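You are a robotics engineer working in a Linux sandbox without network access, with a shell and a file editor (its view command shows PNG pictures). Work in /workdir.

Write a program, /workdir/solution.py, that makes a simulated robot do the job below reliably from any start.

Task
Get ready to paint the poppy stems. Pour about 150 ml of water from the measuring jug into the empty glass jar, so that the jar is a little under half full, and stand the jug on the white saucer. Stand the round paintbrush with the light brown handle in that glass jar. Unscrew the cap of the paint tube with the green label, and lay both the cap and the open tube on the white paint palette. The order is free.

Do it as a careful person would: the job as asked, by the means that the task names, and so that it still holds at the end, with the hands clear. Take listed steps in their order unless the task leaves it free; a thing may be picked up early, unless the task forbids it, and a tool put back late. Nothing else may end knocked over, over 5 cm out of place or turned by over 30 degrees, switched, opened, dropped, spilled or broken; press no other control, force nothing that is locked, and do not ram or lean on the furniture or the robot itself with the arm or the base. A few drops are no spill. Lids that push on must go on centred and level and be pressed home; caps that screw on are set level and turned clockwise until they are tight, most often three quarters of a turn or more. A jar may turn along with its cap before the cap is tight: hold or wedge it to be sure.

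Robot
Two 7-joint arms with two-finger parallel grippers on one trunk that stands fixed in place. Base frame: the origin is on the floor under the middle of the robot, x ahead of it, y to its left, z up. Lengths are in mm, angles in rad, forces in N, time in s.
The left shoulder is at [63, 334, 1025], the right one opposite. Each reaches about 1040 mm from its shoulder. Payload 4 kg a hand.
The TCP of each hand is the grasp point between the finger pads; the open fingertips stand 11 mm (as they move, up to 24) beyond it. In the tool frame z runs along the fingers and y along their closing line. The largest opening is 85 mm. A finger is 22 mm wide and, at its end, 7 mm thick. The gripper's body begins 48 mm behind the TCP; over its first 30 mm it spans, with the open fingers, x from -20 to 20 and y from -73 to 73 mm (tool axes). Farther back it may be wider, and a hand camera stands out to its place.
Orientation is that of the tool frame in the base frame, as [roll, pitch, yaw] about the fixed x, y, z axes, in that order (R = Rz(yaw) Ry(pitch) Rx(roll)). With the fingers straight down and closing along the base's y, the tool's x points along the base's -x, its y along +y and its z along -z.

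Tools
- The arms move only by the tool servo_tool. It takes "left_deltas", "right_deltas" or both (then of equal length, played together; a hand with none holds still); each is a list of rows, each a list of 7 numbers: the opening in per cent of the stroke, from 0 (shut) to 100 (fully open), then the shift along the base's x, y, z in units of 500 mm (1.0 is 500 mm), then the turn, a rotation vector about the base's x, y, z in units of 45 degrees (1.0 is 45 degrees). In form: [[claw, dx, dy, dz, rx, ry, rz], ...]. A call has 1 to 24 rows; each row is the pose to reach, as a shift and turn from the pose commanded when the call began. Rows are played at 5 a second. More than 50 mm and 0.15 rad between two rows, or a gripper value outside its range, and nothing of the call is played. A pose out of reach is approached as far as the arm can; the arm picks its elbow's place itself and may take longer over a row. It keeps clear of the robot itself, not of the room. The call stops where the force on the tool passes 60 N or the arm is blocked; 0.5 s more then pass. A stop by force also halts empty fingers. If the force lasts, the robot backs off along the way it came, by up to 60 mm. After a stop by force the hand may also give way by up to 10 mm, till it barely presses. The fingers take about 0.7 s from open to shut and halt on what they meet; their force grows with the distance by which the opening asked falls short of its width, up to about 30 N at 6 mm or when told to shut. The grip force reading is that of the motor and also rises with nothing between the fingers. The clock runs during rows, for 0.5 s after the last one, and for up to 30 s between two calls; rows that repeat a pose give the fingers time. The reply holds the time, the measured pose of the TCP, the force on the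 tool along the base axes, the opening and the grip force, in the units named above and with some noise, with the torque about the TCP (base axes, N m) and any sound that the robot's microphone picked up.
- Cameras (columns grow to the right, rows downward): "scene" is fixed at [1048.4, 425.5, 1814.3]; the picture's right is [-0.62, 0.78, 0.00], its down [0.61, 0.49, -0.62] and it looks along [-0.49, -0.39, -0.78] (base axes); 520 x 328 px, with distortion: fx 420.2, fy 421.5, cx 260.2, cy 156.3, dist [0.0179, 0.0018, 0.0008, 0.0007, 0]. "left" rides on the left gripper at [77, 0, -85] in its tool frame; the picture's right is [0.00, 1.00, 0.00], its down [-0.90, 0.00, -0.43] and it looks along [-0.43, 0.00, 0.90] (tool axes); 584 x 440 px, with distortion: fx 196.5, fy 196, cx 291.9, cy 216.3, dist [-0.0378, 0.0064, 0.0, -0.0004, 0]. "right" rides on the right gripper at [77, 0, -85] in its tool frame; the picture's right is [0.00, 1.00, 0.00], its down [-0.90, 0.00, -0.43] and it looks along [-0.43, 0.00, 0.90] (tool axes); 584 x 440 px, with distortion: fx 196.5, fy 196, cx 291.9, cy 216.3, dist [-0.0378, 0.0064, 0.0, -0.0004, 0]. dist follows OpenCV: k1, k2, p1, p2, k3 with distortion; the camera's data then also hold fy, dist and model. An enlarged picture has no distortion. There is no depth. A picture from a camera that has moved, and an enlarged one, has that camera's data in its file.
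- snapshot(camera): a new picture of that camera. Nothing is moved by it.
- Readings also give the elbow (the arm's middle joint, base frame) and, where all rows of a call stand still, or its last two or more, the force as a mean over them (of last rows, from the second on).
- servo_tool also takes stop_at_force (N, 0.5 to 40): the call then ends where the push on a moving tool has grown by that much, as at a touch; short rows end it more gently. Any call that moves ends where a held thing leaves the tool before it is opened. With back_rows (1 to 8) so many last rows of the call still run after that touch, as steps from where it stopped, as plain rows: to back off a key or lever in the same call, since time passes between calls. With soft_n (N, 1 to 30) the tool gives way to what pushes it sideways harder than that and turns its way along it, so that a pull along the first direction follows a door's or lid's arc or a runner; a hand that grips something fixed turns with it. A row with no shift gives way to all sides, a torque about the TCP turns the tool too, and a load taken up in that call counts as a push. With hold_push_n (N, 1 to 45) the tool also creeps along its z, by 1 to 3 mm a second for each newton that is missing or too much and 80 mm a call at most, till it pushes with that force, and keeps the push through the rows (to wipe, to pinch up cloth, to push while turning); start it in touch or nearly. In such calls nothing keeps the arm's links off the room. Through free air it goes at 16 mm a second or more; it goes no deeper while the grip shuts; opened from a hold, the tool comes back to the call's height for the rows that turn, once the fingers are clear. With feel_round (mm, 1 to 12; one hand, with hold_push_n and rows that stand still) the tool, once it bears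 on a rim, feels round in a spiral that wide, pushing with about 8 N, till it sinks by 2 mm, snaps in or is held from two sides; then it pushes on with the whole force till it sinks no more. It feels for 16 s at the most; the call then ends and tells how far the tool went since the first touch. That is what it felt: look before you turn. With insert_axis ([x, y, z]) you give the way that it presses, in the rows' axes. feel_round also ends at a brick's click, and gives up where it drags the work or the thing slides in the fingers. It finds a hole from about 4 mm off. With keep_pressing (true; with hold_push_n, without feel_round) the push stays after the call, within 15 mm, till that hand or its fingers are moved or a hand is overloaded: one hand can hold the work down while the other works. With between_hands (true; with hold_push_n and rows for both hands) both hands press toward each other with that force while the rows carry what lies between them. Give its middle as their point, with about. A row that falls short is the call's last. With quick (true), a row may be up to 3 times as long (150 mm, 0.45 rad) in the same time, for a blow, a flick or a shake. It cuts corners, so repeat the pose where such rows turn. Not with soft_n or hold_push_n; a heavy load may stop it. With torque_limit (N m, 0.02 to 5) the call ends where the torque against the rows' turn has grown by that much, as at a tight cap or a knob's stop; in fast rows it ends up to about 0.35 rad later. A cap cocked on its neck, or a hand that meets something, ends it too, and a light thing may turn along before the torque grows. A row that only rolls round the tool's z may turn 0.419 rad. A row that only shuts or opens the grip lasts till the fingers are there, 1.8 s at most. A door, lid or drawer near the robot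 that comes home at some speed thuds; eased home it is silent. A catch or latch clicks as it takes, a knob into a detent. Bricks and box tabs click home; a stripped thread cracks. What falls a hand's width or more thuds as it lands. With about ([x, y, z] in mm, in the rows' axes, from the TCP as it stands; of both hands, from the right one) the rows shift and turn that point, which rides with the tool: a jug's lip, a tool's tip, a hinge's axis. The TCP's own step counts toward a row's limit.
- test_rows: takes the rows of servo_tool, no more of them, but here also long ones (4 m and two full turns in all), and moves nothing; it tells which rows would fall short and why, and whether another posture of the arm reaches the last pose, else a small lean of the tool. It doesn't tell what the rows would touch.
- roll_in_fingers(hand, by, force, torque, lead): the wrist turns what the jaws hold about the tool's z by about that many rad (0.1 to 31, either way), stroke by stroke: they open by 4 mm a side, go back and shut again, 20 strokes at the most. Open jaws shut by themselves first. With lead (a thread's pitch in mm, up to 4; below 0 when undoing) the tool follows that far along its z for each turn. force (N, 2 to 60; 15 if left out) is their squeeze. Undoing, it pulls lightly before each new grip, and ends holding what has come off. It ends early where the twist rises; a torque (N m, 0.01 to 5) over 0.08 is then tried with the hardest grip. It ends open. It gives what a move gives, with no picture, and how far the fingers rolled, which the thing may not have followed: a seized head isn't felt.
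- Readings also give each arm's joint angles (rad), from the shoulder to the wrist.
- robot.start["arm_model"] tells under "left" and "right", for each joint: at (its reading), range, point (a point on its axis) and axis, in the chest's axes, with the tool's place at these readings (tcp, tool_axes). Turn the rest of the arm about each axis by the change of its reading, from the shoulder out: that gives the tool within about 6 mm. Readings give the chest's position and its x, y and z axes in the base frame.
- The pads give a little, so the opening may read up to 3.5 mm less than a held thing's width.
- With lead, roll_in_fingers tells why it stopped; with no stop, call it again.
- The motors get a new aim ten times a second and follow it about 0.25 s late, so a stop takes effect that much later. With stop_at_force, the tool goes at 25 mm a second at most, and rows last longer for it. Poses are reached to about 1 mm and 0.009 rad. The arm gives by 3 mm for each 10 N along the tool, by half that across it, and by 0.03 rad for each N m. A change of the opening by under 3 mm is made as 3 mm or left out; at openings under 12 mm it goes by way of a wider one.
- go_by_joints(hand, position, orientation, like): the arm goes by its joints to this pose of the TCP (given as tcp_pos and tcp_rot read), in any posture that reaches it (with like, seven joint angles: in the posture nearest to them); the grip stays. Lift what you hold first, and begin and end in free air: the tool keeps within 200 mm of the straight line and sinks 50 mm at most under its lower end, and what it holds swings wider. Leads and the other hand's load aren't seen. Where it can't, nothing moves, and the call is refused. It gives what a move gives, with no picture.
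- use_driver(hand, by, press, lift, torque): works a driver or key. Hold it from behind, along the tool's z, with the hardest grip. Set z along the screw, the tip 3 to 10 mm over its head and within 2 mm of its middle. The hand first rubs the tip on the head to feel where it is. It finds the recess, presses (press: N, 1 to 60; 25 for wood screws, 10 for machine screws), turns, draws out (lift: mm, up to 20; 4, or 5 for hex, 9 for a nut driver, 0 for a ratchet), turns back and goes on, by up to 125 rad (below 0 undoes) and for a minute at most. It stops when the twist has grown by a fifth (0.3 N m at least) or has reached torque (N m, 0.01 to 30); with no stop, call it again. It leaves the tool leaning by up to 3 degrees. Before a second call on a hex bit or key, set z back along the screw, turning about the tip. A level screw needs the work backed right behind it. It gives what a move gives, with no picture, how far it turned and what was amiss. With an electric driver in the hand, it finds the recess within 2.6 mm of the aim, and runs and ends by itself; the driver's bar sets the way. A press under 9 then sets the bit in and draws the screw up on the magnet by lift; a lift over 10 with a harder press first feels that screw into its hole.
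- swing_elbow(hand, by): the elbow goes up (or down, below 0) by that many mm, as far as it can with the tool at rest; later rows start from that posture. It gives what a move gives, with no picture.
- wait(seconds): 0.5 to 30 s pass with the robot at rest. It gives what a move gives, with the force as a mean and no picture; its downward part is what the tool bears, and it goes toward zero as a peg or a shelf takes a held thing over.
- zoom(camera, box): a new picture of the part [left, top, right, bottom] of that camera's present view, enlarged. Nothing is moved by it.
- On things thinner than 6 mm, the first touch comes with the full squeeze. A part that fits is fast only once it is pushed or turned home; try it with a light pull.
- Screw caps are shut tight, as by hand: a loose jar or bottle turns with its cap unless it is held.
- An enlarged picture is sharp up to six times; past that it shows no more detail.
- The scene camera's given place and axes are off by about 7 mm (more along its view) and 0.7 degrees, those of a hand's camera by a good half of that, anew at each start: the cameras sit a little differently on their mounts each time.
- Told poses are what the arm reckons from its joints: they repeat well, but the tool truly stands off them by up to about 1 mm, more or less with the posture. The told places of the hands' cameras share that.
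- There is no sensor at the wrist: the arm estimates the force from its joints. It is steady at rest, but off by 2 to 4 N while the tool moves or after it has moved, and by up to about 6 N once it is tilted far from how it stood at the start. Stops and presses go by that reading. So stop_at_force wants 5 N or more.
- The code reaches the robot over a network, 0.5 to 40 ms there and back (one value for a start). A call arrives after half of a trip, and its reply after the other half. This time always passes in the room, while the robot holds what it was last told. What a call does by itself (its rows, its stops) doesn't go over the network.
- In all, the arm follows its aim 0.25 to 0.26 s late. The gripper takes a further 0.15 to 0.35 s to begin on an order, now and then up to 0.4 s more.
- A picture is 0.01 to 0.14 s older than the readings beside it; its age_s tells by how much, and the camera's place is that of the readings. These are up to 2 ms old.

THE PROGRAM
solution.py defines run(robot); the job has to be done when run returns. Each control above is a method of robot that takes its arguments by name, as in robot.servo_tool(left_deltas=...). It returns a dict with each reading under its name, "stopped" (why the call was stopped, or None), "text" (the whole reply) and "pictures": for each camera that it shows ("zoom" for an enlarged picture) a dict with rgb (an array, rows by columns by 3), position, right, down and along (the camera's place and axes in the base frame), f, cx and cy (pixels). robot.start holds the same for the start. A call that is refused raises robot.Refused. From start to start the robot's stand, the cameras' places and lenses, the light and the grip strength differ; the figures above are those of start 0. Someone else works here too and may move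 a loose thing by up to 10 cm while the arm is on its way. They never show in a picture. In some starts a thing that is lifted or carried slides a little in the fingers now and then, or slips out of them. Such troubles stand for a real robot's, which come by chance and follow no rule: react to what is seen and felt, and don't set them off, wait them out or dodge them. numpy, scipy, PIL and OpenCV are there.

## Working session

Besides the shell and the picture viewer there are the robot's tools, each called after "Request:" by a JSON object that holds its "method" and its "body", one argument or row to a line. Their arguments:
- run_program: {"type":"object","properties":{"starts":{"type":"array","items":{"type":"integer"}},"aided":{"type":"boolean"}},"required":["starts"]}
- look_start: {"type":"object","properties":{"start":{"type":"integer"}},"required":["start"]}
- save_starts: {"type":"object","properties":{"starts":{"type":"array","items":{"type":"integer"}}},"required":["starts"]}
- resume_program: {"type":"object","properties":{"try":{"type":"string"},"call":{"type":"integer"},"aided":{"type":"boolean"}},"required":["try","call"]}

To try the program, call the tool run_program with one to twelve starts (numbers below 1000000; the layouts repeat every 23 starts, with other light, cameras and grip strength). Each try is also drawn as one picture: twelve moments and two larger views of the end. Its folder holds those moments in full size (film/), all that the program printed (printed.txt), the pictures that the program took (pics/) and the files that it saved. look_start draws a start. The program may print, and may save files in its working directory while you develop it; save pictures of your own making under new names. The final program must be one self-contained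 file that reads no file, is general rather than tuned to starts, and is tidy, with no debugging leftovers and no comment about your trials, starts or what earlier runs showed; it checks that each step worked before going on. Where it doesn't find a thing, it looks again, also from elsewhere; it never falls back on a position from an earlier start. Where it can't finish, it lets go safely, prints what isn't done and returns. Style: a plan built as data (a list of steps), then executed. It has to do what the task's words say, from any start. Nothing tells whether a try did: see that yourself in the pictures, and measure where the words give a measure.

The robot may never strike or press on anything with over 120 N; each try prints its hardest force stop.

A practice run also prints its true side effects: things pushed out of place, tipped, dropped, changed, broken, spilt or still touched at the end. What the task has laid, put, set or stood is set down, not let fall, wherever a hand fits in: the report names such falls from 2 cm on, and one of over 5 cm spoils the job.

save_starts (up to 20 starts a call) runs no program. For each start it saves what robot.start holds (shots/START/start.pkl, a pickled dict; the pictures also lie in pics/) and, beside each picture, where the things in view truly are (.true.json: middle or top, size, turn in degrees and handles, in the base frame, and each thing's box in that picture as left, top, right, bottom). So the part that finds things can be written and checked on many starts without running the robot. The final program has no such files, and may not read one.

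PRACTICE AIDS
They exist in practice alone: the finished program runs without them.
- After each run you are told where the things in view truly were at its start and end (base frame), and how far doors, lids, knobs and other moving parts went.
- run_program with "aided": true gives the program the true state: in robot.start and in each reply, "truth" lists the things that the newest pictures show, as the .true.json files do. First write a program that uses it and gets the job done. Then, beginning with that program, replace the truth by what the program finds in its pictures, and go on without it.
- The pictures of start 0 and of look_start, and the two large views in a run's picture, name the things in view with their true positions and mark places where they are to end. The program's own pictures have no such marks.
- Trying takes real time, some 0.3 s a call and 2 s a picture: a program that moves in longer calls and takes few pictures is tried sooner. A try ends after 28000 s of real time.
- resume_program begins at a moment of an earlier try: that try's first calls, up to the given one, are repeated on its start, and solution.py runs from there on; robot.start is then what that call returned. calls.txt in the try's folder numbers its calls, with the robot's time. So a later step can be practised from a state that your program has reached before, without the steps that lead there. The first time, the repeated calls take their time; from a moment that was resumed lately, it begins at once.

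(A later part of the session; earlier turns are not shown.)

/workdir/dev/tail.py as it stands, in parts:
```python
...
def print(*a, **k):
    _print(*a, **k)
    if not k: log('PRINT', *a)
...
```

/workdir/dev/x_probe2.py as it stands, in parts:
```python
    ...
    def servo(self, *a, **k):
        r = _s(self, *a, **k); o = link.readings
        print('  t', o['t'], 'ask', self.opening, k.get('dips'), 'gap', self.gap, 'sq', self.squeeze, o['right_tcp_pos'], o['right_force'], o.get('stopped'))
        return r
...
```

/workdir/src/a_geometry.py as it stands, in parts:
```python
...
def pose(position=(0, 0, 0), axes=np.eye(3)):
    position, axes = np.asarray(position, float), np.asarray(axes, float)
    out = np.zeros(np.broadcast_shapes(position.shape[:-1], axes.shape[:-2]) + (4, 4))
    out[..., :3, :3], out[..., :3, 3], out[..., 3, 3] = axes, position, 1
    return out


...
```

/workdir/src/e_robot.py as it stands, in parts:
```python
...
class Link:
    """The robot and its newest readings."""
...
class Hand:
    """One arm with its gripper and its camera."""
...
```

View /workdir/v/m.png

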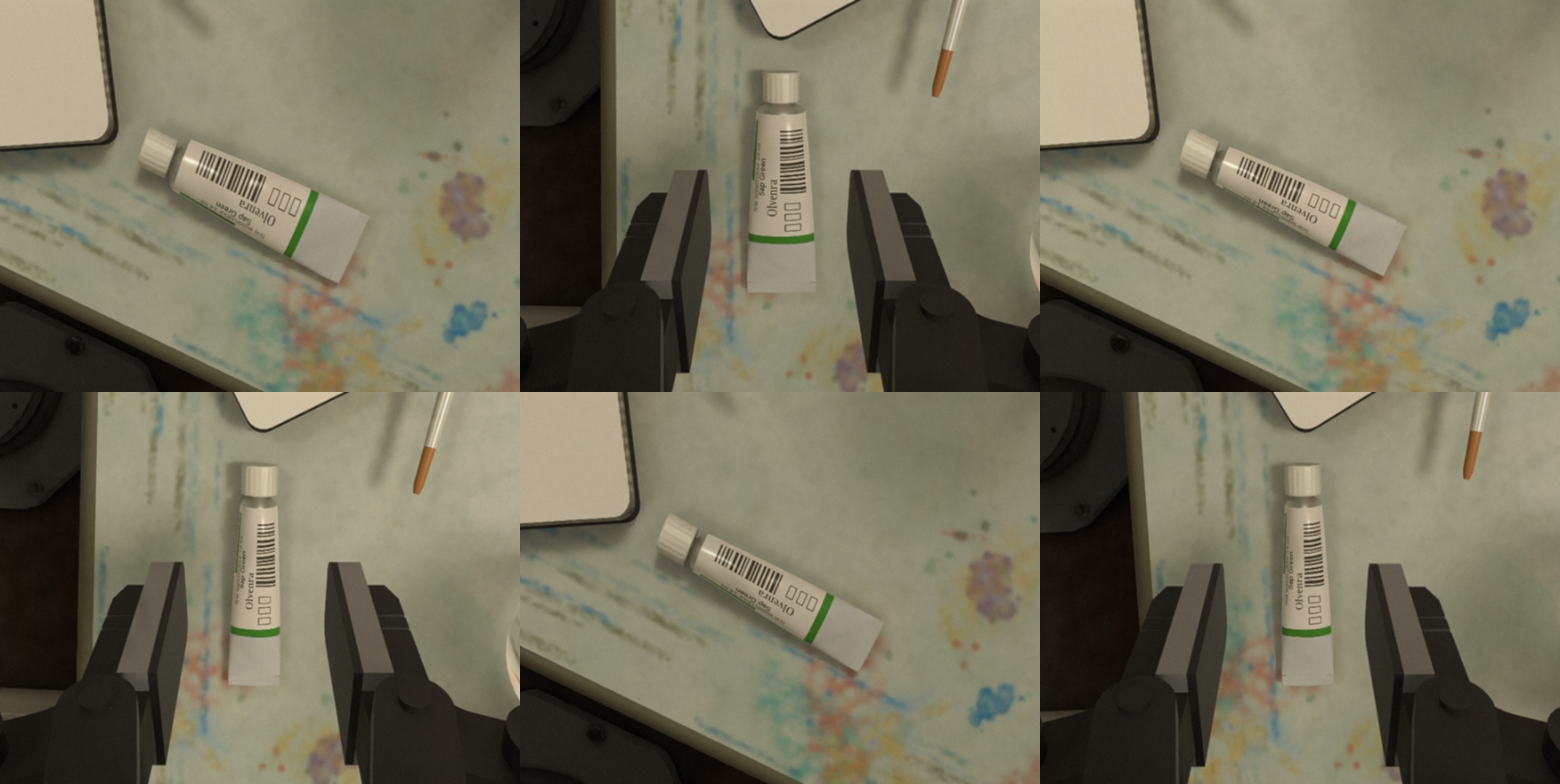

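Request:
{"method": "resume_program", "body": {
  "try": "055_start79135",
  "call": 114,
  "aided": true
}}

```text
start 79135: the program ran to its end; ended at 269 s after 4 calls; force stops 0; side effects: tube green is still touched; picture: runs/056_start79135/film.png
truly, at the start (base frame, mm): measuring jug middle [530.0, -295.0, 822.0], turned -90.0 degrees; glass jar middle [590.0, -160.0, 802.0], turned -90.0 degrees; saucer middle [730.0, -410.0, 760.0], turned -90.0 degrees; round paintbrush middle [528.0, -26.0, 769.0], turned 168.0 degrees; sap green paint tube middle [461.0, -143.0, 757.0], turned 1.0 degrees; paint palette middle [467.0, 366.0, 765.0], turned -84.0 degrees; poppy page middle [539.0, 69.0, 765.0], turned to -0.0 degrees (shut 0.0, open 160.0); sketchbook middle [533.0, 80.0, 761.0], turned -61.0 degrees; palette lid middle [466.0, 362.0, 754.0], turned -84.0 degrees; tube cap middle [460.0, -104.0, 759.0], turned 1.0 degrees; terracotta water pot middle [695.0, 280.0, 795.0], turned -90.0 degrees; violet paint tube middle [712.0, 175.0, 760.0], turned 6.0 degrees; tube cap middle [709.0, 213.0, 762.0], turned 6.0 degrees; cobalt blue paint tube middle [739.0, 178.0, 765.0], turned -41.0 degrees; mauve paint tube middle [748.0, 155.0, 767.0], turned -51.0 degrees
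truly, at the end (base frame, mm): measuring jug middle [717.0, -400.0, 834.0], turned 137.0 degrees; glass jar middle [590.0, -160.0, 802.0], turned -90.0 degrees; saucer middle [729.0, -411.0, 760.0], turned -89.0 degrees; round paintbrush middle [528.0, -26.0, 769.0], turned 168.0 degrees; sap green paint tube middle [460.0, -143.0, 757.0], turned 2.0 degrees; paint palette middle [467.0, 366.0, 765.0], turned -84.0 degrees; tube cap middle [459.0, -105.0, 759.0], turned 2.0 degrees; poppy page middle [539.0, 69.0, 765.0], turned to -0.0 degrees (shut 0.0, open 160.0); sketchbook middle [533.0, 80.0, 761.0], turned -61.0 degrees; poppy study card middle [700.0, -230.0, 750.0], turned -86.0 degrees; palette lid middle [466.0, 362.0, 754.0], turned -84.0 degrees; deep yellow paint tube middle [757.0, 77.0, 755.0], turned -75.0 degrees; orange paint tube middle [737.0, 105.0, 754.0], turned -82.0 degrees; lemon yellow paint tube middle [752.0, 94.0, 757.0], turned -80.0 degrees; blank watercolour card middle [830.0, -240.0, 750.0], turned -93.0 degrees; tube cap middle [754.0, 133.0, 760.0], turned 97.0 degrees
truly, parts that move: poppy page turns from 0 (shut) to 160 (open) degrees: -0 at the start, -0 to -0 on the way, -0 at the end; wooden paint box lid turns from 0 (shut) to 112 (open) degrees: 112 at the start, 112 to 112 on the way, 112 at the end; bamboo slats turns from 62 (shut) to 0 (open) degrees: 62.3 at the start, 62.3 to 62.3 on the way, 62.3 at the end; bamboo slats turns from 115 (shut) to 0 (open) degrees: 115.5 at the start, 115.5 to 115.5 on the way, 115.5 at the end; bamboo slats turns from 30 (shut) to 0 (open) degrees: 2.3 at the start, 2.3 to 2.3 on the way, 2.3 at the end; bamboo slats turns from 115 (shut) to 0 (open) degrees: 115.5 at the start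, 115.5 to 115.5 on the way, 115.5 at the end; bamboo slats turns from 30 (shut) to 0 (open) degrees: 0 at the start, 0 to 0 on the way, 0 at the end; bamboo slats turns from 34 (shut) to 0 (open) degrees: 33.7 at the start, 33.7 to 33.7 on the way, 33.7 at the end
tcp [ 460.  -133.8  776.7] 32.0
  t 264.7 ask 26 None gap 26.0 sq 0.0 [459.9, -134.0, 780.9] [2.9, -0.7, -1.1] None
  t 266.1 ask 20 (1.5, 1.5, 0, 0) gap 20.0 sq 3.3 [459.9, -133.5, 777.1] [3.0, -0.5, 1.8] None
  t 267.2 ask 26 None gap 25.6 sq 0.0 [459.8, -134.6, 780.2] [3.2, -0.7, -0.9] None
  t 268.9 ask 20 (np.float64(1.9), np.float64(1.9), 0, 0) gap 19.6 sq 5.6 [460.1, -133.3, 779.4] [2.1, -0.8, 4.5] None
```

```bash
cd /workdir; cat > solution.py <<'E'
def run(robot):
    o = robot.start
    print(o['t'], 'gap', o['right_finger_gap'], 'sq', o['right_finger_force'], o['right_tcp_pos'], o['right_force'], o.get('stopped'))
    print(o['text'][:600])
E
```

```text
(no output)
```

Request:
{"method": "resume_program", "body": {
  "try": "055_start79135",
  "call": 116
}}

```text
start 79135: the program ran to its end; ended at 267 s after 0 calls; force stops 0; side effects: tube green broken; picture: runs/057_start79135/film.png
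truly, at the start (base frame, mm): measuring jug middle [530.0, -295.0, 822.0], turned -90.0 degrees; glass jar middle [590.0, -160.0, 802.0], turned -90.0 degrees; saucer middle [730.0, -410.0, 760.0], turned -90.0 degrees; round paintbrush middle [528.0, -26.0, 769.0], turned 168.0 degrees; sap green paint tube middle [461.0, -143.0, 757.0], turned 1.0 degrees; paint palette middle [467.0, 366.0, 765.0], turned -84.0 degrees; poppy page middle [539.0, 69.0, 765.0], turned to -0.0 degrees (shut 0.0, open 160.0); sketchbook middle [533.0, 80.0, 761.0], turned -61.0 degrees; palette lid middle [466.0, 362.0, 754.0], turned -84.0 degrees; tube cap middle [460.0, -104.0, 759.0], turned 1.0 degrees; terracotta water pot middle [695.0, 280.0, 795.0], turned -90.0 degrees; violet paint tube middle [712.0, 175.0, 760.0], turned 6.0 degrees; tube cap middle [709.0, 213.0, 762.0], turned 6.0 degrees; cobalt blue paint tube middle [739.0, 178.0, 765.0], turned -41.0 degrees; mauve paint tube middle [748.0, 155.0, 767.0], turned -51.0 degrees
truly, at the end (base frame, mm): measuring jug middle [717.0, -400.0, 834.0], turned 137.0 degrees; glass jar middle [590.0, -160.0, 802.0], turned -90.0 degrees; saucer middle [729.0, -411.0, 760.0], turned -89.0 degrees; round paintbrush middle [528.0, -26.0, 769.0], turned 168.0 degrees; sap green paint tube middle [460.0, -143.0, 757.0], turned 1.0 degrees; paint palette middle [467.0, 366.0, 765.0], turned -84.0 degrees; tube cap middle [459.0, -105.0, 759.0], turned 1.0 degrees; poppy page middle [539.0, 69.0, 765.0], turned to -0.0 degrees (shut 0.0, open 160.0); sketchbook middle [533.0, 80.0, 761.0], turned -61.0 degrees; poppy study card middle [700.0, -230.0, 750.0], turned -86.0 degrees; palette lid middle [466.0, 362.0, 754.0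], turned -84.0 degrees; deep yellow paint tube middle [757.0, 77.0, 755.0], turned -75.0 degrees; orange paint tube middle [737.0, 105.0, 754.0], turned -82.0 degrees; lemon yellow paint tube middle [752.0, 94.0, 757.0], turned -80.0 degrees; blank watercolour card middle [830.0, -240.0, 750.0], turned -93.0 degrees; tube cap middle [754.0, 133.0, 760.0], turned 97.0 degrees
truly, parts that move: poppy page turns from 0 (shut) to 160 (open) degrees: -0 at the start, -0 to -0 on the way, -0 at the end
266.9 gap 20.0 sq 0.0 [459.5, -134.2, 776.3] [3.5, -0.6, -1.0] None
t: 266.9
left_tcp_pos: [440.8, 435.1, 1099.8]
left_tcp_rot: [3.141, 0.001, 2.098]
left_force: [0.1, -0.9, -0.1]
left_torque: [0.28, 0.16, -0.26]
left_finger_gap: 85.2
left_finger_force: 0.1
left_joint angles: [-0.201, 0.194, 0.093, 1.468, -0.019, 1.48, -1.805]
left_elbow: [138.8, 351.1, 1438.0]
right_tcp_pos: [459.5, -134.2, 776.3]
right_tcp_rot: [-3.138, -0.349, 1.588]
right_force: [3.5, -0.6, -1.0]
right_torque: [-0.08, 0.39, 0.2]
right_finger_gap: 20.0
right_finger_force: 0.0
right_joint angles: [0.066, 0.714, -0.216, 1.97, -0.482, 0.443, 1.796]
right_elbow: [334.0, -317.1, 1343.9]
right jo
```

Request:
{"method": "resume_program", "body": {
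  "try": "055_start79135",
  "call": 120
}}

```text
start 79135: the program ran to its end; ended at 273 s after 0 calls; force stops 0; side effects: tube green broken; picture: runs/058_start79135/film.png
truly, at the start (base frame, mm): measuring jug middle [530.0, -295.0, 822.0], turned -90.0 degrees; glass jar middle [590.0, -160.0, 802.0], turned -90.0 degrees; saucer middle [730.0, -410.0, 760.0], turned -90.0 degrees; round paintbrush middle [528.0, -26.0, 769.0], turned 168.0 degrees; sap green paint tube middle [461.0, -143.0, 757.0], turned 1.0 degrees; paint palette middle [467.0, 366.0, 765.0], turned -84.0 degrees; poppy page middle [539.0, 69.0, 765.0], turned to -0.0 degrees (shut 0.0, open 160.0); sketchbook middle [533.0, 80.0, 761.0], turned -61.0 degrees; palette lid middle [466.0, 362.0, 754.0], turned -84.0 degrees; tube cap middle [460.0, -104.0, 759.0], turned 1.0 degrees; terracotta water pot middle [695.0, 280.0, 795.0], turned -90.0 degrees; violet paint tube middle [712.0, 175.0, 760.0], turned 6.0 degrees; tube cap middle [709.0, 213.0, 762.0], turned 6.0 degrees; cobalt blue paint tube middle [739.0, 178.0, 765.0], turned -41.0 degrees; mauve paint tube middle [748.0, 155.0, 767.0], turned -51.0 degrees
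truly, at the end (base frame, mm): measuring jug middle [717.0, -400.0, 834.0], turned 137.0 degrees; glass jar middle [590.0, -160.0, 802.0], turned -90.0 degrees; saucer middle [729.0, -411.0, 760.0], turned -89.0 degrees; round paintbrush middle [528.0, -26.0, 769.0], turned 168.0 degrees; sap green paint tube middle [460.0, -143.0, 757.0], turned 1.0 degrees; paint palette middle [467.0, 366.0, 765.0], turned -84.0 degrees; tube cap middle [459.0, -105.0, 759.0], turned 1.0 degrees; poppy page middle [539.0, 69.0, 765.0], turned to -0.0 degrees (shut 0.0, open 160.0); sketchbook middle [533.0, 80.0, 761.0], turned -61.0 degrees; poppy study card middle [700.0, -230.0, 750.0], turned -86.0 degrees; palette lid middle [466.0, 362.0, 754.0], turned -84.0 degrees; deep yellow paint tube middle [757.0, 77.0, 755.0], turned -75.0 degrees; orange paint tube middle [737.0, 105.0, 754.0], turned -82.0 degrees; lemon yellow paint tube middle [752.0, 94.0, 757.0], turned -80.0 degrees; blank watercolour card middle [830.0, -240.0, 750.0], turned -93.0 degrees; tube cap middle [754.0, 133.0, 760.0], turned 97.0 degrees
truly, parts that move: poppy page turns from 0 (shut) to 160 (open) degrees: -0 at the start, -0 to -0 on the way, -0 at the end
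273.0 gap 20.8 sq 0.0 [459.6, -133.8, 776.7] [3.0, 0.6, -0.6] None
t: 273.0
left_tcp_pos: [440.8, 435.1, 1099.8]
left_tcp_rot: [3.141, 0.001, 2.098]
left_force: [0.0, -0.6, -0.1]
left_torque: [0.24, 0.13, -0.27]
left_finger_gap: 85.2
left_finger_force: 0.1
left_joint angles: [-0.201, 0.194, 0.093, 1.468, -0.019, 1.48, -1.805]
left_elbow: [138.8, 351.1, 1438.0]
right_tcp_pos: [459.6, -133.8, 776.7]
right_tcp_rot: [-3.14, -0.349, 1.586]
right_force: [3.0, 0.6, -0.6]
right_torque: [-0.27, 0.45, 0.16]
right_finger_gap: 20.8
right_finger_force: 0.0
right_joint angles: [0.065, 0.714, -0.22, 1.97, -0.478, 0.442, 1.792]
right_elbow: [334.0, -318.1, 1343.9]
right join
```

Request:
{"method": "resume_program", "body": {
  "try": "055_start79135",
  "call": 126
}}

```text
start 79135: the program ran to its end; ended at 282 s after 0 calls; force stops 0; side effects: tube green broken; picture: runs/059_start79135/film.png
truly, at the start (base frame, mm): measuring jug middle [530.0, -295.0, 822.0], turned -90.0 degrees; glass jar middle [590.0, -160.0, 802.0], turned -90.0 degrees; saucer middle [730.0, -410.0, 760.0], turned -90.0 degrees; round paintbrush middle [528.0, -26.0, 769.0], turned 168.0 degrees; sap green paint tube middle [461.0, -143.0, 757.0], turned 1.0 degrees; paint palette middle [467.0, 366.0, 765.0], turned -84.0 degrees; poppy page middle [539.0, 69.0, 765.0], turned to -0.0 degrees (shut 0.0, open 160.0); sketchbook middle [533.0, 80.0, 761.0], turned -61.0 degrees; palette lid middle [466.0, 362.0, 754.0], turned -84.0 degrees; tube cap middle [460.0, -104.0, 759.0], turned 1.0 degrees; terracotta water pot middle [695.0, 280.0, 795.0], turned -90.0 degrees; violet paint tube middle [712.0, 175.0, 760.0], turned 6.0 degrees; tube cap middle [709.0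, 213.0, 762.0], turned 6.0 degrees; cobalt blue paint tube middle [739.0, 178.0, 765.0], turned -41.0 degrees; mauve paint tube middle [748.0, 155.0, 767.0], turned -51.0 degrees
truly, at the end (base frame, mm): measuring jug middle [717.0, -400.0, 834.0], turned 137.0 degrees; glass jar middle [590.0, -160.0, 802.0], turned -90.0 degrees; saucer middle [729.0, -411.0, 760.0], turned -89.0 degrees; round paintbrush middle [528.0, -26.0, 769.0], turned 168.0 degrees; sap green paint tube middle [460.0, -143.0, 757.0], turned 2.0 degrees; paint palette middle [467.0, 366.0, 765.0], turned -84.0 degrees; tube cap middle [459.0, -105.0, 759.0], turned 2.0 degrees; poppy page middle [539.0, 69.0, 765.0], turned to -0.0 degrees (shut 0.0, open 160.0); sketchbook middle [533.0, 80.0, 761.0], turned -61.0 degrees; poppy study card middle [700.0, -230.0, 750.0], turned -86.0 degrees; palette lid middle [466.0, 362.0, 754.0], turned -84.0 degrees; deep yellow paint tube middle [757.0, 77.0, 755.0], turned -75.0 degrees; orange paint tube middle [737.0, 105.0, 754.0], turned -82.0 degrees; lemon yellow paint tube middle [752.0, 94.0, 757.0], turned -80.0 degrees; blank watercolour card middle [830.0, -240.0, 750.0], turned -93.0 degrees; tube cap middle [754.0, 133.0, 760.0], turned 97.0 degrees
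truly, parts that move: poppy page turns from 0 (shut) to 160 (open) degrees: -0 at the start, -0 to -0 on the way, -0 at the end
281.9 gap 19.6 sq 0.0 [460.4, -134.0, 776.8] [1.7, -1.4, -1.3] None
t: 281.9
left_tcp_pos: [440.8, 435.1, 1099.8]
left_tcp_rot: [3.141, 0.001, 2.098]
left_force: [0.1, -0.9, 0.1]
left_torque: [0.25, 0.16, -0.21]
left_finger_gap: 85.2
left_finger_force: 0.1
left_joint angles: [-0.201, 0.194, 0.093, 1.468, -0.019, 1.48, -1.805]
left_elbow: [138.8, 351.1, 1438.0]
right_tcp_pos: [460.4, -134.0, 776.8]
right_tcp_rot: [-3.14, -0.349, 1.588]
right_force: [1.7, -1.4, -1.3]
right_torque: [0.1, 0.27, 0.03]
right_finger_gap: 19.6
right_finger_force: 0.0
right_joint angles: [0.063, 0.714, -0.222, 1.969, -0.473, 0.442, 1.787]
right_elbow: [334.0, -318.1, 1343.9]
right join
```

```bash
cd /workdir; grep -l "roll_in" dev/*.py; for f in dev/e[5-9].py dev/e10.py dev/gx*.py; do echo "== $f"; head -c 1500 $f; done 2>/dev/null | head -230
```

```text
dev/e1.py
dev/e10.py
dev/e7.py
dev/e9.py
dev/final_v1.py
dev/final_v2.py
dev/tail.py
dev/x_probe.py
dev/x_scen.py
== dev/e5.py
exec(open('/workdir/dev/ed.py').read())
sub('c_shapes.py','''    brightness = lambda views: np.exp([view.sample(points)[..., 0] for view in views])
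    change = np.median(np.nan_to_num(abs(brightness(after) - brightness(before))), 0)
''','''    then, now = (np.array([view.sample(points) for view in views]) for views in (before, after))
    change = np.median(np.nan_to_num(np.linalg.norm(now - then, axis=3) * np.exp(now[..., 0])), 0)
''')
== dev/e6.py
def run(robot):
    g=Rig2(robot); g.scene={k:v for k,v in robot.start['pictures']['scene'].items() if k!='dist'}
    g.jump('left',[480,250,1100],tool(170))
    g.jump('right',[480,-200,1100],tool(0))
    def tr(tag):
        t=g.true('measuring jug'); log(tag,t and (t['centre'],t['yaw'],t['tilt'],t['foot_top_z'],t['handles']))
    t=g.true('measuring jug'); a=np.radians(t['yaw']); u=np.array([np.cos(a),np.sin(a),0])
    jar=np.array(g.true('glass jar')['centre'])*[1,1,0]+[0,0,855]
    sau=np.array(g.true('saucer')['centre'])*[1,1,0]+[0,0,750]
    J=np.array(t['centre'])*[1,1,0]-15*u+[0,0,750]
    def top(P,name,d=300):
        R=tool(0); g.jump('right',aim(P,d,R),R); g.shot_at('right',name,P,100)
    top(J+[0,0,60],'jugtop0')
    g.shot('right','fing85',(195,200,389,346))
    H=J+78*u+[0,0,126]; R=tool(0)
    g.jump('right',H+[0,0,110],R)
    g.move('right',H+[0,0,60],R,grip=75)
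    g.move('right',H,R,step=15,stop_at_force=12)
    g.move('right',H,R,grip=0,hold=5); g.state('right','shut'); tr('shut'); g.snap('right','h0')
    RJ=frame([0,0,1],-u); hp=RJ.T@(H-J); hR=RJ.T@R; LIP=np.array([71.,0,145])
    def at(tilt,phi=100):
        Q=rv([0,0,np.radians(phi)])@rv([0,np.radians(tilt),0]); d=np.array([np.cos(np.radians(phi)),np.sin(np.radians(phi)),0])
        lip=jar+d*np.interp(tilt,[0,30,48],[-60,-30,-8])+[0,0,np.interp(tilt,[0,30,48,60],[70,45,25,16])]
        return lip+Q@(hp-LIP),Q@hR
    g.move('right',H+[0,0,30],R,step=8); tr('lift')
    g.move('right',*at(0),step=15,t== dev/e7.py
Z=np.array([0,0,1.])
def hv(deg): a=np.radians(deg); return np.array([np.cos(a),np.sin(a),0])
def az(v): return np.degrees(np.arctan2(v[1],v[0]))
def run(robot):
    g=Rig2(robot); g.scene={k:v for k,v in robot.start['pictures']['scene'].items() if k!='dist'}
    NAMES=['measuring jug','glass jar','saucer','round paintbrush','sap green paint tube','paint palette','tube cap']
    known={}
    def upd(o):
        for t in o.get('truth') or []:
            n=t['name']
            if n=='tube cap' and np.linalg.norm(np.array(t['centre'])-known.get(n,known.get(NAMES[4],t))['centre'])>60 and t['centre'][0]>700: continue
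            if n in NAMES:
                if n in known and n not in busy and np.linalg.norm(np.array(t['centre'])-known[n]['centre'])>4: log('MOVED',o.get('t'),n,known[n]['centre'],known[n]['yaw'],'->',t['centre'],t['yaw'],'tcp',g.pose('left')[0],g.pose('right')[0])
                known[n]=t
    busy=set(); upd(robot.start)
    call=g.call
    def call2(name,**k):
        o=call(name,**k); upd(o); return o
    g.call=call2
    def see(cam='scene'): upd(robot.snapshot(camera=cam))
    def C(n): return np.array(known[n]['centre'])
    def inhand(tag,n,h='right'):
        p,R=g.pose(h); t=known[n]; log('IN',tag,g.last['t'],n,np.round(R.T@(C(n)-p)),t['yaw'],t['tilt'],'z',t['centre'][2],'gap',g.last[h+'_finger_gap'],g.last[h+'_finger_force'])
    g.jump('left',[480,250,1100],tool(120))
    g.jump('right',[480,-200,1100],tool(0)); see()
    # jug
    n='measuring jug';== dev/e8.py
def run(robot):
    g=Rig2(robot); g.scene={}
    d=hv(91); R=tool(az(d)+180,15,az(d)); C=np.array([461,-193,758.])
    for s in (13,-5,-30):
        G=C+s*d
        if s==13: g.jump('right',G+130*Z,R)
        g.move('right',G-R[:,2]*50,R,grip=45)
        g.move('right',G-R[:,2]*19,R,step=8,stop_at_force=6); g.state('right','down')
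        g.shot('right',f'open{s}',(195,200,389,346))
        for w in {13:(21,20,19.5,19,18.5,18,17.5),-5:(23,22,21,20,19.5,19),-30:(26,25,24.5,24,23.5,23)}[s]:
            def grip(w,n):
                return g.call('servo_tool',right_deltas=[[w/.85,0,0,0,0,0,0]]*n)
            grip(w+6,2); o=grip(w,4); t=g.true('sap green paint tube')
            log(s,w,o['right_finger_gap'],o['right_finger_force'],t and (t['centre'],t['yaw'],t['tilt']))
        g.shot('right',f'shut{s}',(195,200,389,346))
        g.move('right',grip=45,hold=3)
== dev/e9.py
S,W=15,17
def run(robot):
    g=Rig2(robot); g.scene={}; n='sap green paint tube'
    def st(tag):
        t=g.true(n); p,R=g.pose('right'); o=g.last
        log(tag,o['t'],o['right_finger_gap'],o['right_finger_force'],t and (np.round(R.T@(t['centre']-p)),t['yaw'],t['tilt']),o['stopped'])
    d=hv(91); R=tool(az(d)+180,15,az(d)); C=np.array([461,-193,758.])
    G=C+S*d
    g.jump('right',G+130*Z,R)
    g.move('right',G-R[:,2]*50,R,grip=32); g.snap('right','a')
    g.move('right',G-R[:,2]*18.5,R,step=8,stop_at_force=6); st('down')
    g.move('right',grip=W/.85,hold=5); st('shut'); p,R=g.pose('right'); ax=R.T@unit(d+0.05*Z)
    g.move('right',p+40*Z,R,step=10); st('lift')
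    g.move('right',p+160*Z,R,step=25); st('lift2')
    R=tool(-90,50,90); M=np.array([520,0,950.]); g.jump('right',M,R); st('shown'); g.shot('right','shown',(195,200,389,346))
    p,R=g.pose('right'); a=R@ax; K=p+R[:,2]*18.5+a*(39-S)
    RL=frame(-a,[0,-1,1]); g.jump('left',K+a*90,RL); g.move('left',K+a*50,RL,grip=35); o=g.shot('left','capview',(195,150,389,296))
    K2=np.array(g.true('tube cap',o)['centre']); log(K,K2); K=K2
    g.move('left',K+a*19,RL,step=6,stop_at_force=8); g.state('left','oncap'); g.shot('left','oncap',(195,200,389,346))
    o=g.call('roll_in_fingers',hand='left',by=-14,force=12,lead=-1.5); log(o['text'].replace('\n',' | ')[-100:]); g.grip['left']=0
    g.state('left','rolled'); g.shot('left','rolled',(195,200,389,346)); st('rolled')
    p,RL=g.pose('left'); g.move('left',p+a*50,RL,step=== dev/e10.py
BOX=(116,0,468,256)
def run(robot):
    g=Rig2(robot); g.scene={k:v for k,v in robot.start['pictures']['scene'].items() if k!='dist'}
    NAMES=['measuring jug','glass jar','saucer','round paintbrush','sap green paint tube','paint palette','tube cap']
    known={}
    def upd(o):
        for t in o.get('truth') or []:
            n=t['name']
            if n=='tube cap' and np.linalg.norm(np.array(t['centre'])-known.get(n,known.get(NAMES[4],t))['centre'])>60 and t['centre'][0]>700: continue
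            if n in NAMES:
                if n in known and n not in busy and np.linalg.norm(np.array(t['centre'])-known[n]['centre'])>4: log('MOVED',g.last.get('t'),n,known[n]['centre'],known[n]['yaw'],'->',t['centre'],t['yaw'],'tcp',g.pose('left')[0],g.pose('right')[0])
                known[n]=t
    busy=set(); upd(robot.start)
    call=g.call
    class Lost(Exception): pass
    def call2(name,**k):
        o=call(name,**k); upd(o)
        if o['stopped'] and 'left the tool' in o['stopped']: log('LEFT',o['t'],g.pose('left')[0],g.pose('right')[0]); raise Lost
        return o
    g.call=call2
    def see(cam='scene'): upd(robot.snapshot(camera=cam))
    def C(n): return np.array(known[n]['centre'])
    def inhand(tag,n,h='right'):
        p,R=g.pose(h); t=known[n]; log('IN',tag,g.last['t'],n[-5:],np.round(R.T@(C(n)-p)),t['yaw'],t['tilt'],'z',t['centre'][2],'gap',g.last[h+'_finger_gap'],g.last[h+'_finger_force'])
    def view(h,name,T,d,*v):
        R=tool(*v); g.jump(h,aim(T,d,R),R); up== dev/gx.py
def run(robot):
    out=open('log.txt','w')
    def g(w,n=1,dz=0):
        return robot.servo_tool(right_deltas=[[w/.85,0,0,dz/500,0,0,0]]*n)
    g(32,2,3.5)
    for k,(pre,w) in enumerate(PROTO):
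        t0=g(pre,3)['t']
        o=g(w); t1=o['t']; r=f"{pre}>{w} {t1-t0:.1f}s {o['right_finger_gap']}/{o['right_finger_force']}"
        o=robot.wait(seconds=0.5); print(r,f"{o['right_finger_gap']}/{o['right_finger_force']}",file=out,flush=True)
        if o['right_finger_gap']<18.8: break
== dev/gx2.py
def run(robot):
    out=open('log.txt','w')
    def g(w,n=1,dz=0):
        return robot.servo_tool(right_deltas=[[w/.85,0,0,dz/500,0,0,0]]*n)
    for (pre,w,n) in PROTO:
        r=f"{pre}>{w}:"
        for k in range(n):
            t0=g(pre,2)['t']
            o=g(w); t1=o['t']; r+=f" | {t1-t0:.1f}s {o['right_finger_gap']}/{o['right_finger_force']:.0f}"
            o=g(w); r+=f" {o['right_finger_gap']}/{o['right_finger_force']:.0f}"
        print(r,file=out,flush=True)
== dev/gx3.py
def run(robot):
    out=open('log.txt','w')
    def g(w,n=1,dz=0):
        return robot.servo_tool(right_deltas=[[w/.85,0,0,dz/500,0,0,0]]*n)
    g(32,2,3.5)
    for (pre,ws,n) in PROTO:
        r=f"{pre}>{ws}:"
        for k in range(n):
            t0=g(pre,2)['t']
            o=robot.servo_tool(right_deltas=[[w/.85,0,0,0,0,0,0] for w in ws],left_deltas=[[100,0,0,(10*((i+1)%2))/500,0,0,0] for i in range(len(ws))]); t1=o['t']; r+=f" | {t1-t0:.1f}s {o['right_finger_gap']}/{o['right_finger_force']:.1f}"
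            o=g(ws[-1],4); r+=f" {o['right_finger_gap']}/{o['right_finger_force']:.1f}"
            if o['right_finger_gap']<18.8: print(r,file=out,flush=True); return
        print(r,file=out,flush=True)
== dev/gx4.py
PROTO=[(26,[18,18,20,20],12),(26,[18,18,18,20],8),(26,[17.5,17.5,20,20],8),(26,[18,18,20.5,20.5],6),(26,[18.5,18.5,20,20],6)]
def run(robot):
    out=open('log.txt','w')
    def g(w,n=1,dz=0):
        return robot.servo_tool(right_deltas=[[w/.85,0,0,dz/500,0,0,0]]*n)
    g(32,2,3.5)
    for (pre,ws,n) in PROTO:
        r=f"{pre}>{ws}:"
        for k in range(n):
            t0=g(pre,2)['t']
            o=robot.servo_tool(right_deltas=[[w/.85,0,0,0,0,0,0] for w in ws],left_deltas=[[100,0,0,(10*((i+1)%2))/500,0,0,0] for i in range(len(ws))]); t1=o['t']; r+=f" | {o['right_finger_gap']}/{o['right_finger_force']:.1f}"
            o=g(o['right_finger_gap'],8); r+=f" {o['right_finger_gap']}/{o['right_finger_force']:.1f}"
            if o['right_finger_gap']<18.8: print(r,file=out,flush=True); return
        print(r,file=out,flush=True)
== dev/gx5.py
PROTO=[(1.0,[18.5,18.5,20,20],10),(2,[18.5,18.5,20,20],6),(0.5,[18.5,18.5,20,20],6)]
def run(robot):
    out=open('log.txt','w')
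    def g(w,n=1,dz=0):
        return robot.servo_tool(right_deltas=[[w/.85,0,0,dz/500,0,0,0]]*n)
    g(32,2,3.5)
    for (dz,ws,n) in PROTO:
        r=f"{dz}>{ws}:"
        for k in range(n):
            g(26,2)
            t0=g(26,2,4*dz)['t']
            o=robot.servo_tool(right_deltas=[[w/.85,0,0,-dz*(i+1)/500,0,0,0] for i,w in enumerate(ws)]); t1=o['t']; r+=f" | {t1-t0:.1f}s {o['right_finger_gap']}/{o['right_finger_force']:.1f}"
            o=g(o['right_finger_gap'],8); r+=f" {o['right_finger_gap']}/{o['right_finger_force']:.1f}"
            if o['right_finger_gap']<18.8: print(r,file=out,flush=True); return
        print(r,o['right_tcp_pos'],file=out,flush=True)
```

```bash
cd /workdir; python3 - <<'E'
import glob,re
import numpy as np
rows=[]
for f in sorted(glob.glob('runs/0*/log.txt')):
    L=open(f).read()
    if 'INJECT weak' in L: continue
    for m in re.finditer(r'  pinch (\S+) (\S+) (\S+)',L):
        try: rows.append([float(x) for x in m.groups()])
        except: pass
R=np.array(rows); print(len(R))
for d in sorted(set(R[:,0].round(1))):
    s=R[R[:,0].round(1)==d]; print(d,len(s),' '.join(f'{g:.1f}/{q:.1f}' for _,g,q in s[np.argsort(s[:,2])][::max(1,len(s)//40)]))
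E
```

```text
138
1.5 88 19.9/0.0 20.0/0.2 19.9/0.4 20.4/0.8 20.4/0.9 19.9/2.1 19.9/2.3 20.0/2.3 20.0/2.5 19.9/2.6 20.0/2.8 19.6/2.9 20.0/3.0 20.1/3.2 19.9/3.2 20.0/3.3 20.2/3.3 20.0/3.4 20.1/3.4 19.9/3.4 19.9/3.6 20.0/3.7 20.0/3.8 19.6/3.8 20.1/3.8 20.0/3.9 19.7/4.0 19.9/4.0 19.7/4.2 19.7/4.2 20.0/4.2 20.0/4.3 19.7/4.5 20.1/4.5 19.7/4.6 20.0/4.7 19.9/4.8 19.9/4.8 19.8/4.9 20.0/4.9 19.6/5.0 19.6/5.1 20.0/5.3 19.8/5.4
1.9 33 20.5/0.0 20.4/0.0 20.4/0.0 19.9/0.0 20.5/0.1 20.1/0.1 20.0/1.1 20.0/1.1 20.1/3.1 20.1/3.1 19.9/3.3 19.6/3.4 19.6/3.5 20.1/3.7 19.5/3.7 20.1/3.9 19.6/4.0 19.6/4.1 20.0/4.1 20.1/4.1 19.9/4.3 19.6/4.3 19.5/4.3 20.2/4.3 20.0/4.3 19.5/4.4 19.9/4.4 19.5/4.5 19.9/4.6 20.0/5.0 19.9/5.4 19.7/5.9 20.0/6.4
2.3 13 19.9/0.0 20.0/0.1 20.1/0.6 20.1/3.2 19.5/3.7 19.7/4.1 19.7/4.1 20.1/4.8 19.6/5.0 20.1/5.1 19.6/5.2 19.5/5.7 19.6/6.4
2.7 4 19.7/4.3 19.5/5.2 19.6/5.7 19.6/6.0
```

```bash
cd /workdir; for f in $(grep -l -E '^[0-9.]+>' runs/*/log.txt); do echo "== $f"; head -c 2300 $f; done; for f in $(grep -l -E '^13 21' runs/*/log.txt); do echo "== $f"; cut -c1-100 $f| head -30; done
```

```text
== runs/024_start11/log.txt
26>17 1.1s 19.6/10.4 19.6/10.0
26>17 1.1s 19.6/8.4 19.6/8.4
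26>17 1.1s 19.6/8.4 19.6/8.1
26>17 1.1s 19.6/8.2 19.6/8.6
26>17 1.1s 19.6/8.1 19.6/9.2
26>17 1.1s 19.6/8.2 19.6/8.7
26>17 1.2s 19.6/8.6 19.6/7.8
26>17 1.3s 19.6/8.6 19.6/8.2
30>17 1.1s 19.6/8.3 19.6/8.3
30>17 1.1s 19.6/8.2 19.6/8.3
30>17 1.1s 19.6/8.3 19.6/8.0
30>17 1.1s 19.6/7.9 19.6/8.1
30>17 1.1s 19.6/8.1 19.6/7.9
30>17 1.1s 19.6/8.4 19.6/8.0
30>17 1.1s 19.6/8.1 19.6/8.3
30>17 1.1s 19.6/8.4 19.6/8.2
23>17 1.1s 19.6/8.4 19.6/8.5
23>17 1.0s 19.6/8.3 19.6/8.5
23>17 1.1s 19.6/8.4 19.6/8.1
23>17 1.1s 19.6/8.1 19.6/8.7
23>17 0.9s 19.6/8.2 19.6/8.2
23>17 1.1s 19.6/8.3 19.6/8.1
23>17 1.1s 19.6/8.5 19.6/8.5
23>17 1.1s 19.6/8.8 19.6/8.6
== runs/025_start11/log.txt
26>17.5 1.1s 19.6/7.2 19.6/7.0
26>17.5 1.1s 19.6/8.2 19.6/8.2
26>17.5 1.1s 19.6/7.8 19.6/8.7
26>17.5 1.1s 19.6/8.1 19.6/8.6
26>17.5 1.1s 19.6/8.4 19.6/8.2
26>17.5 1.1s 19.6/8.1 19.6/8.2
26>17.5 0.9s 19.6/8.3 19.6/7.7
26>17.5 1.1s 19.6/8.7 19.6/8.2
17>17.5 0.7s 19.6/8.3 19.6/8.3
17>18 0.7s 19.6/8.2 19.6/8.3
26>17 1.1s 19.6/11.0 19.6/10.5
17>18.5 0.7s 19.6/10.3 19.6/10.5
26>17 1.1s 19.6/8.5 19.6/8.3
17>19 0.7s 19.6/8.8 19.6/8.4
26>16 1.1s 19.2/11.4 19.2/11.5
16>19 0.7s 19.2/11.6 19.2/11.3
26>16 1.1s 19.2/11.8 19.2/11.7
16>18.5 0.8s 19.2/11.0 19.2/11.4
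26>18 1.3s 15.9/29.2 18.5/0.1
== runs/026_start11/log.txt
56>48.8: | 0.9s 49.2/0 49.2/0 | 1.1s 49.2/0 49.2/0 | 1.1s 49.2/0 49.2/0 | 1.1s 49.2/0 49.2/0 | 1.2s 49.2/0 49.2/0 | 1.1s 49.2/0 49.2/0
56>48.4: | 1.1s 48.8/2 48.8/2 | 1.1s 48.8/0 48.8/0 | 1.1s 48.8/0 48.8/0 | 0.9s 48.8/0 48.8/0 | 1.1s 48.8/0 48.8/0 | 0.9s 48.8/0 48.8/0
56>48: | 1.1s 48.8/4 48.8/4 | 0.9s 48.8/4 48.8/4 | 1.1s 48.8/4 48.8/4 | 1.0s 48.8/4 48.8/4 | 0.9s 48.8/4 48.8/4 | 1.1s 48.8/4 48.8/4
56>47.5: | 1.3s 48.8/20 48.8/20 | 1.9s 48.8/20 48.8/21 | 1.8s 48.8/20 48.8/20 | 1.7s 48.8/20 48.8/20 | 1.4s 48.8/20 48.8/21 | 1.1s 48.8/21 48.8/20
56>47: | 1.9s 48.8/20 48.8/21 | 1.6s 48.8/20 48.8/20 | 1.9s 48.8/20 48.8/20 | 1.3s 48.8/20 48.8/20 | 1.1s 48.8/21 48.8/20 | 1.6s 48.8/20 48.8/20
56>46.5: | 1.3s 48.8/21 48.8/21 | 1.3s 48.8/21 48.8/20 | 1.9s 48.8/20 48.8/20 | 2.2s 48.8/20 48.8/21 | 1.1s 48.8/16 48.8/21 | 1.5s 48.8/21 48.8/21
56>46: | 1.8s 48.8/20 48.8/20 | 1.7s 48.8/20 48.8/20 | 2.0s 48.8/21 48.8/20 | 1.8s 48.8/20 48.8/20 | 1.8s 48.8/20 48.8/20 | 1.8s 48.8/20 48.8/20
56>45: | 1.9s 48.8/21 48.8/20 | 1.1s 48.8/21 48.8/21 | 1.1s 48.8/21 48.8/20 | 1.1s 48.8/20 48.8/20 | 1.1s 48.8/21 48.8/20 | 1.1s 48.8/20 48.8/20
56>44: | 1.3s 48.8/25 48.8/24 | 1.2s 48.8/25 48.8/25 | 1.3s 48.8/25 48.8/24 | 1.2s 48.8/24 48.8/24 | 1.1s 48.8/25 48.8/25 | 1.1s 48.8/25 48.8/24
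56>43: | 1.8s 48.8/25 48.8/25 | 1.8s 48.8/25 48.8/25 | 2.2s 48.8/25 48.8/25 | 1.7s 48.8/25 48.8/25 | 1.7s 48.8/25 48.8/25 | 2.0s 48.8/25 48.8/25
56>40: | 1.3s 48.8/41 48.8/41 | 1.2s 48.8/34 48.8/34 | 1.3s 48.8/34 48.8/33 | 1.1s 48.8/33 48.8/42 | 1.3s 48.8/34 48.8/34 | 1.3s 48.8/34 48.8/41
== runs/029_start11/log.txt
26>[18, 19.2]: | 1.4s 20.0/1.7 20.0/1.7 | 1.4s 20.0/0.1 20.0/0.6 | 1.4s 20.0/3.3 20.0/2.9 | 1.4s 20.0/0.9 20.0/0.8 | 1.4s 20.0/3.2 20.0/2.7 | 1.4s 20.0/3.9 20.0/3.9
26>[18, 18, 19.4, 19.4]: | 1.4s 20.0/3.8 20.0/3.9 | 1.3s 20.0/4.1 20.0/4.8 | 1.3s 20.0/4.5 20.0/4.4 | 1.3s 20.0/4.1 20.0/4.0 | 1.3s 20.0/4.1 20.0/4.3 | 1.3s 20.0/2.8 20.0/3.0
26>[18, 17.3]: | 1.4s 20.0/7.2 20.0/6.7 | 1.4s 20.0/7.8 20.0/8.0 | 1.4s 20.0/7.9 20.0/8.1 | 1.4s 20.0/8.3 20.0/8.4 | 1.4s 20.0/8.0 20.0/8.3 | 0.9s 20.0/8.0 20.0/7.4
26>[18.5, 17.4]: | 0.9s 20.0/8.6 20.0/8.6 | 1.0s 20.0/7.8 20.0/8.2 | 1.4s 20.0/8.3 20.0/8.4 | 0.9s 20.0/8.3 20.0/8.3 | 0.9s 20.0/8.1 20.0/7.9 | 0.9s 20.0/8.5 20.0/8.2
== runs/030_start11/log.txt
26>[18, 18, 20, 20]: | 20.0/4.2 20.0/3.9 | 20.0/3.6 20.0/4.1 | 20.0/0.1 20.0/0.0 | 20.0/0.3 20.0/0.2 | 20.0/5.7 20.0/5.8 | 20.0/4.3 20.0/4.6 | 20.0/4.0 20.0/4.1 | 20.0/4.2 20.0/3.6 | 20.0/3.6 20.0/3.9 | 20.0/3.6 20.0/4.3 | 20.4/0.0 20.4/0.0 | 20.0/5.0 20.0/4.9
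26>[18, 18, 18, 20]: | 19.6/9.3 19.6/10.5 | 20.0/5.4 20.0/5.8 | 19.6/9.6 19.6/10.0 | 20.0/5.6 20.0/5.5 | 19.6/9.2 19.6/9.8 | 19.6/5.3 19.6/5.6 | 19.6/9.8 19.6/9.7 | 19.6/5.1 19.6/5.1
26>[17.5, 17.5, 20, 20]: | 19.6/6.7 19.6/7.3 | 19.6/7.9 19.6/8.5 | 19.6/5.0 19.6/5.2 | 19.6/7.2 19.6/6.8 | 19.6/4.8 19.6/4.7 | 19.6/7.4 19.6/8.2 | 19.6/7.5 19.6/7.7 | 19.6/8.6 19.6/8.5
26>[18, 18, 20.5, 20.5]: | 19.6/5.3 19.6/5.1 | 20.0/4.4 20.0/4.2 | 20.0/4.6 20.0/3.3 | 20.0/4.3 20.0/4.0 | 20.7/0.1 20.7/0.1 | 20.4/0.0 20.4/0.1
26>[18.5, 18.5, 20, 20]: | 20.0/4.5 20.0/4.4 | 20.0/3.9 20.0/3.7 | 20.0/3.8 20.0/4.0 | 20.0/3.8 20.0/3.2 | 20.0/3.8 20.0/3.9 | 20.0/4.1 20.0/3.8
== runs/031_start11/log.txt
1.0>[18.5, 18.5, 20, 20]: | 1.3s 19.6/4.1 19.6/4.2 | 1.3s 19.6/4.5 19.6/4.3 | 1.8s 20.0/0.1 20.0/0.1 | 1.8s 20.0/0.5 20.0/0.5 | 1.3s 20.0/2.9 20.0/2.7 | 1.3s 19.6/4.0 19.6/3.7 | 1.3s 19.6/4.5 19.6/3.6 | 1.3s 19.6/4.6 19.6/4.5 | 1.3s 19.6/4.8 19.6/4.4 | 1.3s 19.6/4.4 19.6/4.8 [460.9, -133.9, 779.9]
2>[18.5, 18.5, 20, 20]: | 1.8s 20.0/0.1 20.0/0.2 | 1.3s 19.6/5.5 19.6/4.8 | 1.3s 20.0/1.1 20.0/0.5 | 1.3s 20.0/1.3 20.0/0.8 | 1.3s 20.0/3.1 20.0/2.3 | 1.4s 19.6/4.0 19.6/3.9 [461.6, -133.7, 779.5]
0.5>[18.5, 18.5, 20, 20]: | 1.7s 20.0/4.0 20.0/4.0 | 1.7s 20.0/4.3 20.0/3.9 | 1.7s 20.0/4.2 20.0/3.9 | 1.7s 20.0/3.8 20.0/4.1 | 1.8s 20.0/4.1 20.0/3.8 | 1.7s 20.0/4.8 20.0/3.7 [461.7, -134.2, 779.6]
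== runs/012_start1/log.txt
jump right 114.6 None [0.11, 0.45, -0.08, 1.89, -0.32, 0.79, -1.51] [0.14, 0.44, -0.04, 1.89, -0.34,
down 117.9 right [460.8, -184.4, 776.6] F [1.3, -0.9, -0.8] T [0.34, 0.11, 0.12] gap 38.1 0.0 q [0.0
13 21 21.1 0.0 ([462.0, -193.0, 757.0], 2.0, 87)
13 20 20.4 0.7 ([462.0, -193.0, 757.0], 2.0, 87)
13 19.5 20.4 1.9 ([462.0, -193.0, 757.0], 2.0, 87)
13 19 20.4 2.0 ([462.0, -192.0, 757.0], 2.0, 87)
13 18.5 20.4 4.2 ([462.0, -192.0, 757.0], 2.0, 87)
13 18 20.4 4.7 ([462.0, -192.0, 757.0], 2.0, 87)
13 17.5 20.4 5.0 ([462.0, -192.0, 757.0], 2.0, 87)
down 142.7 right [461.3, -202.7, 776.5] F [1.5, 0.5, 1.5] T [-0.04, 0.31, 0.25] gap 38.1 0.0 q [0.03
-5 23 22.9 0.1 ([461.0, -192.0, 757.0], 1.0, 87)
-5 22 22.6 1.5 ([461.0, -192.0, 757.0], 1.0, 87)
-5 21 22.6 1.6 ([461.0, -192.0, 757.0], 1.0, 87)
-5 20 22.6 4.1 ([461.0, -192.0, 757.0], 1.0, 87)
-5 19.5 22.6 5.1 ([461.0, -192.0, 757.0], 1.0, 87)
-5 19 22.6 7.6 ([461.0, -192.0, 757.0], 1.0, 87)
down 165.7 right [461.5, -228.0, 776.2] F [1.9, 0.2, 0.0] T [-0.1, 0.33, 0.2] gap 38.9 0.0 q [-0.02,
-30 26 25.5 0.1 ([461.0, -192.0, 757.0], 1.0, 87)
-30 25 25.2 1.2 ([461.0, -192.0, 757.0], 1.0, 87)
-30 24.5 25.2 0.2 ([461.0, -192.0, 757.0], 1.0, 87)
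-30 24 24.8 1.9 ([461.0, -192.0, 757.0], 1.0, 87)
-30 23.5 24.8 2.5 ([461.0, -192.0, 757.0], 1.0, 87)
-30 23 24.8 4.2 ([461.0, -192.0, 757.0], 1.0, 87)
```

```bash
cd /workdir; grep -h BLOB runs/*/log.txt | sort | uniq -c | sort -rn | head -5; grep -l BLOB runs/*/log.txt | tr '\n' ' '; cat > dev/x_grip.py <<'E'
def run(robot):
    link = Link(robot); out = open('log.txt', 'w')
    h = Hand.__new__(Hand); h.link, h.side = link, 'right'; h.opening = h.gap
    grasp = h.pose; zeros = 0
    for name, n in PROTO:
        res = []
        for k in range(n):
            h.opening = 26; h.servo([pose(4 * Z) @ grasp] * 3); t0 = link.readings['t']; r = ''
            for asks in name:
                h.opening = 0
                rises = np.linspace(3, 0, len(asks)) if asks is name[0] else [0.0] * len(asks)
                h.servo([pose(z * Z) @ grasp for z in rises], dips=[-a for a in asks])
                r += f"{link.readings['t'] - t0:.1f}s {h.gap}/{h.squeeze} "; t0 = link.readings['t']
            print(name, r, file=out, flush=True)
            zeros = zeros + 1 if h.squeeze < 0.5 else 0
            if zeros >= 3:
                h.opening = 26; h.servo([pose(4 * Z) @ grasp] * 3); h.opening = 17; h.servo([grasp] * 3); zeros = 0
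                if h.gap < 18.5: print('CRUSHED', h.gap, h.squeeze, file=out, flush=True); return
E
cat > dev/gs.py <<'E'
import sys,glob,re,collections
import numpy as np
d=sys.argv[1] if len(sys.argv)>1 else sorted(glob.glob('/workdir/runs/*'))[-1]
L=open(d+'/log.txt').read().strip().split('\n'); P=collections.OrderedDict()
for l in L:
    if l.startswith('CRUSH'): print(l, L[-6:-1]); continue
    n,r=l.rsplit(']',1); P.setdefault(n+']',[]).append([float(x) for x in re.findall(r'[\d.]+',r)])
for n,R in P.items():
    R=np.array(R); q=R[:,-1]
    print(n,'n',len(R),'in window %.0f%%'%(100*np.mean((q>=3.9)&(q<=6.2))),'hist',np.histogram(q,[0,1,2,3,3.9,5,6.2,7,8,9,11,14,99])[0],'dur',dict(collections.Counter(R[:,-3].tolist())),'gap',dict(collections.Counter(R[:,-2].tolist())))
E
(cat src/*.py; echo "PROTO=[([[17,20,20,20]],40),([[17,17,20,20]],30),([[16.5,20,20,20]],30),([[17,17,20.5,20.5]],30),([[17,17,17],[20.5,20.5]],20),([[17,17,17],[21,21]],20),([[18.5,18.5,20,20]],300)]"; cat dev/x_grip.py) > solution.py
```

```text
(no output)
```

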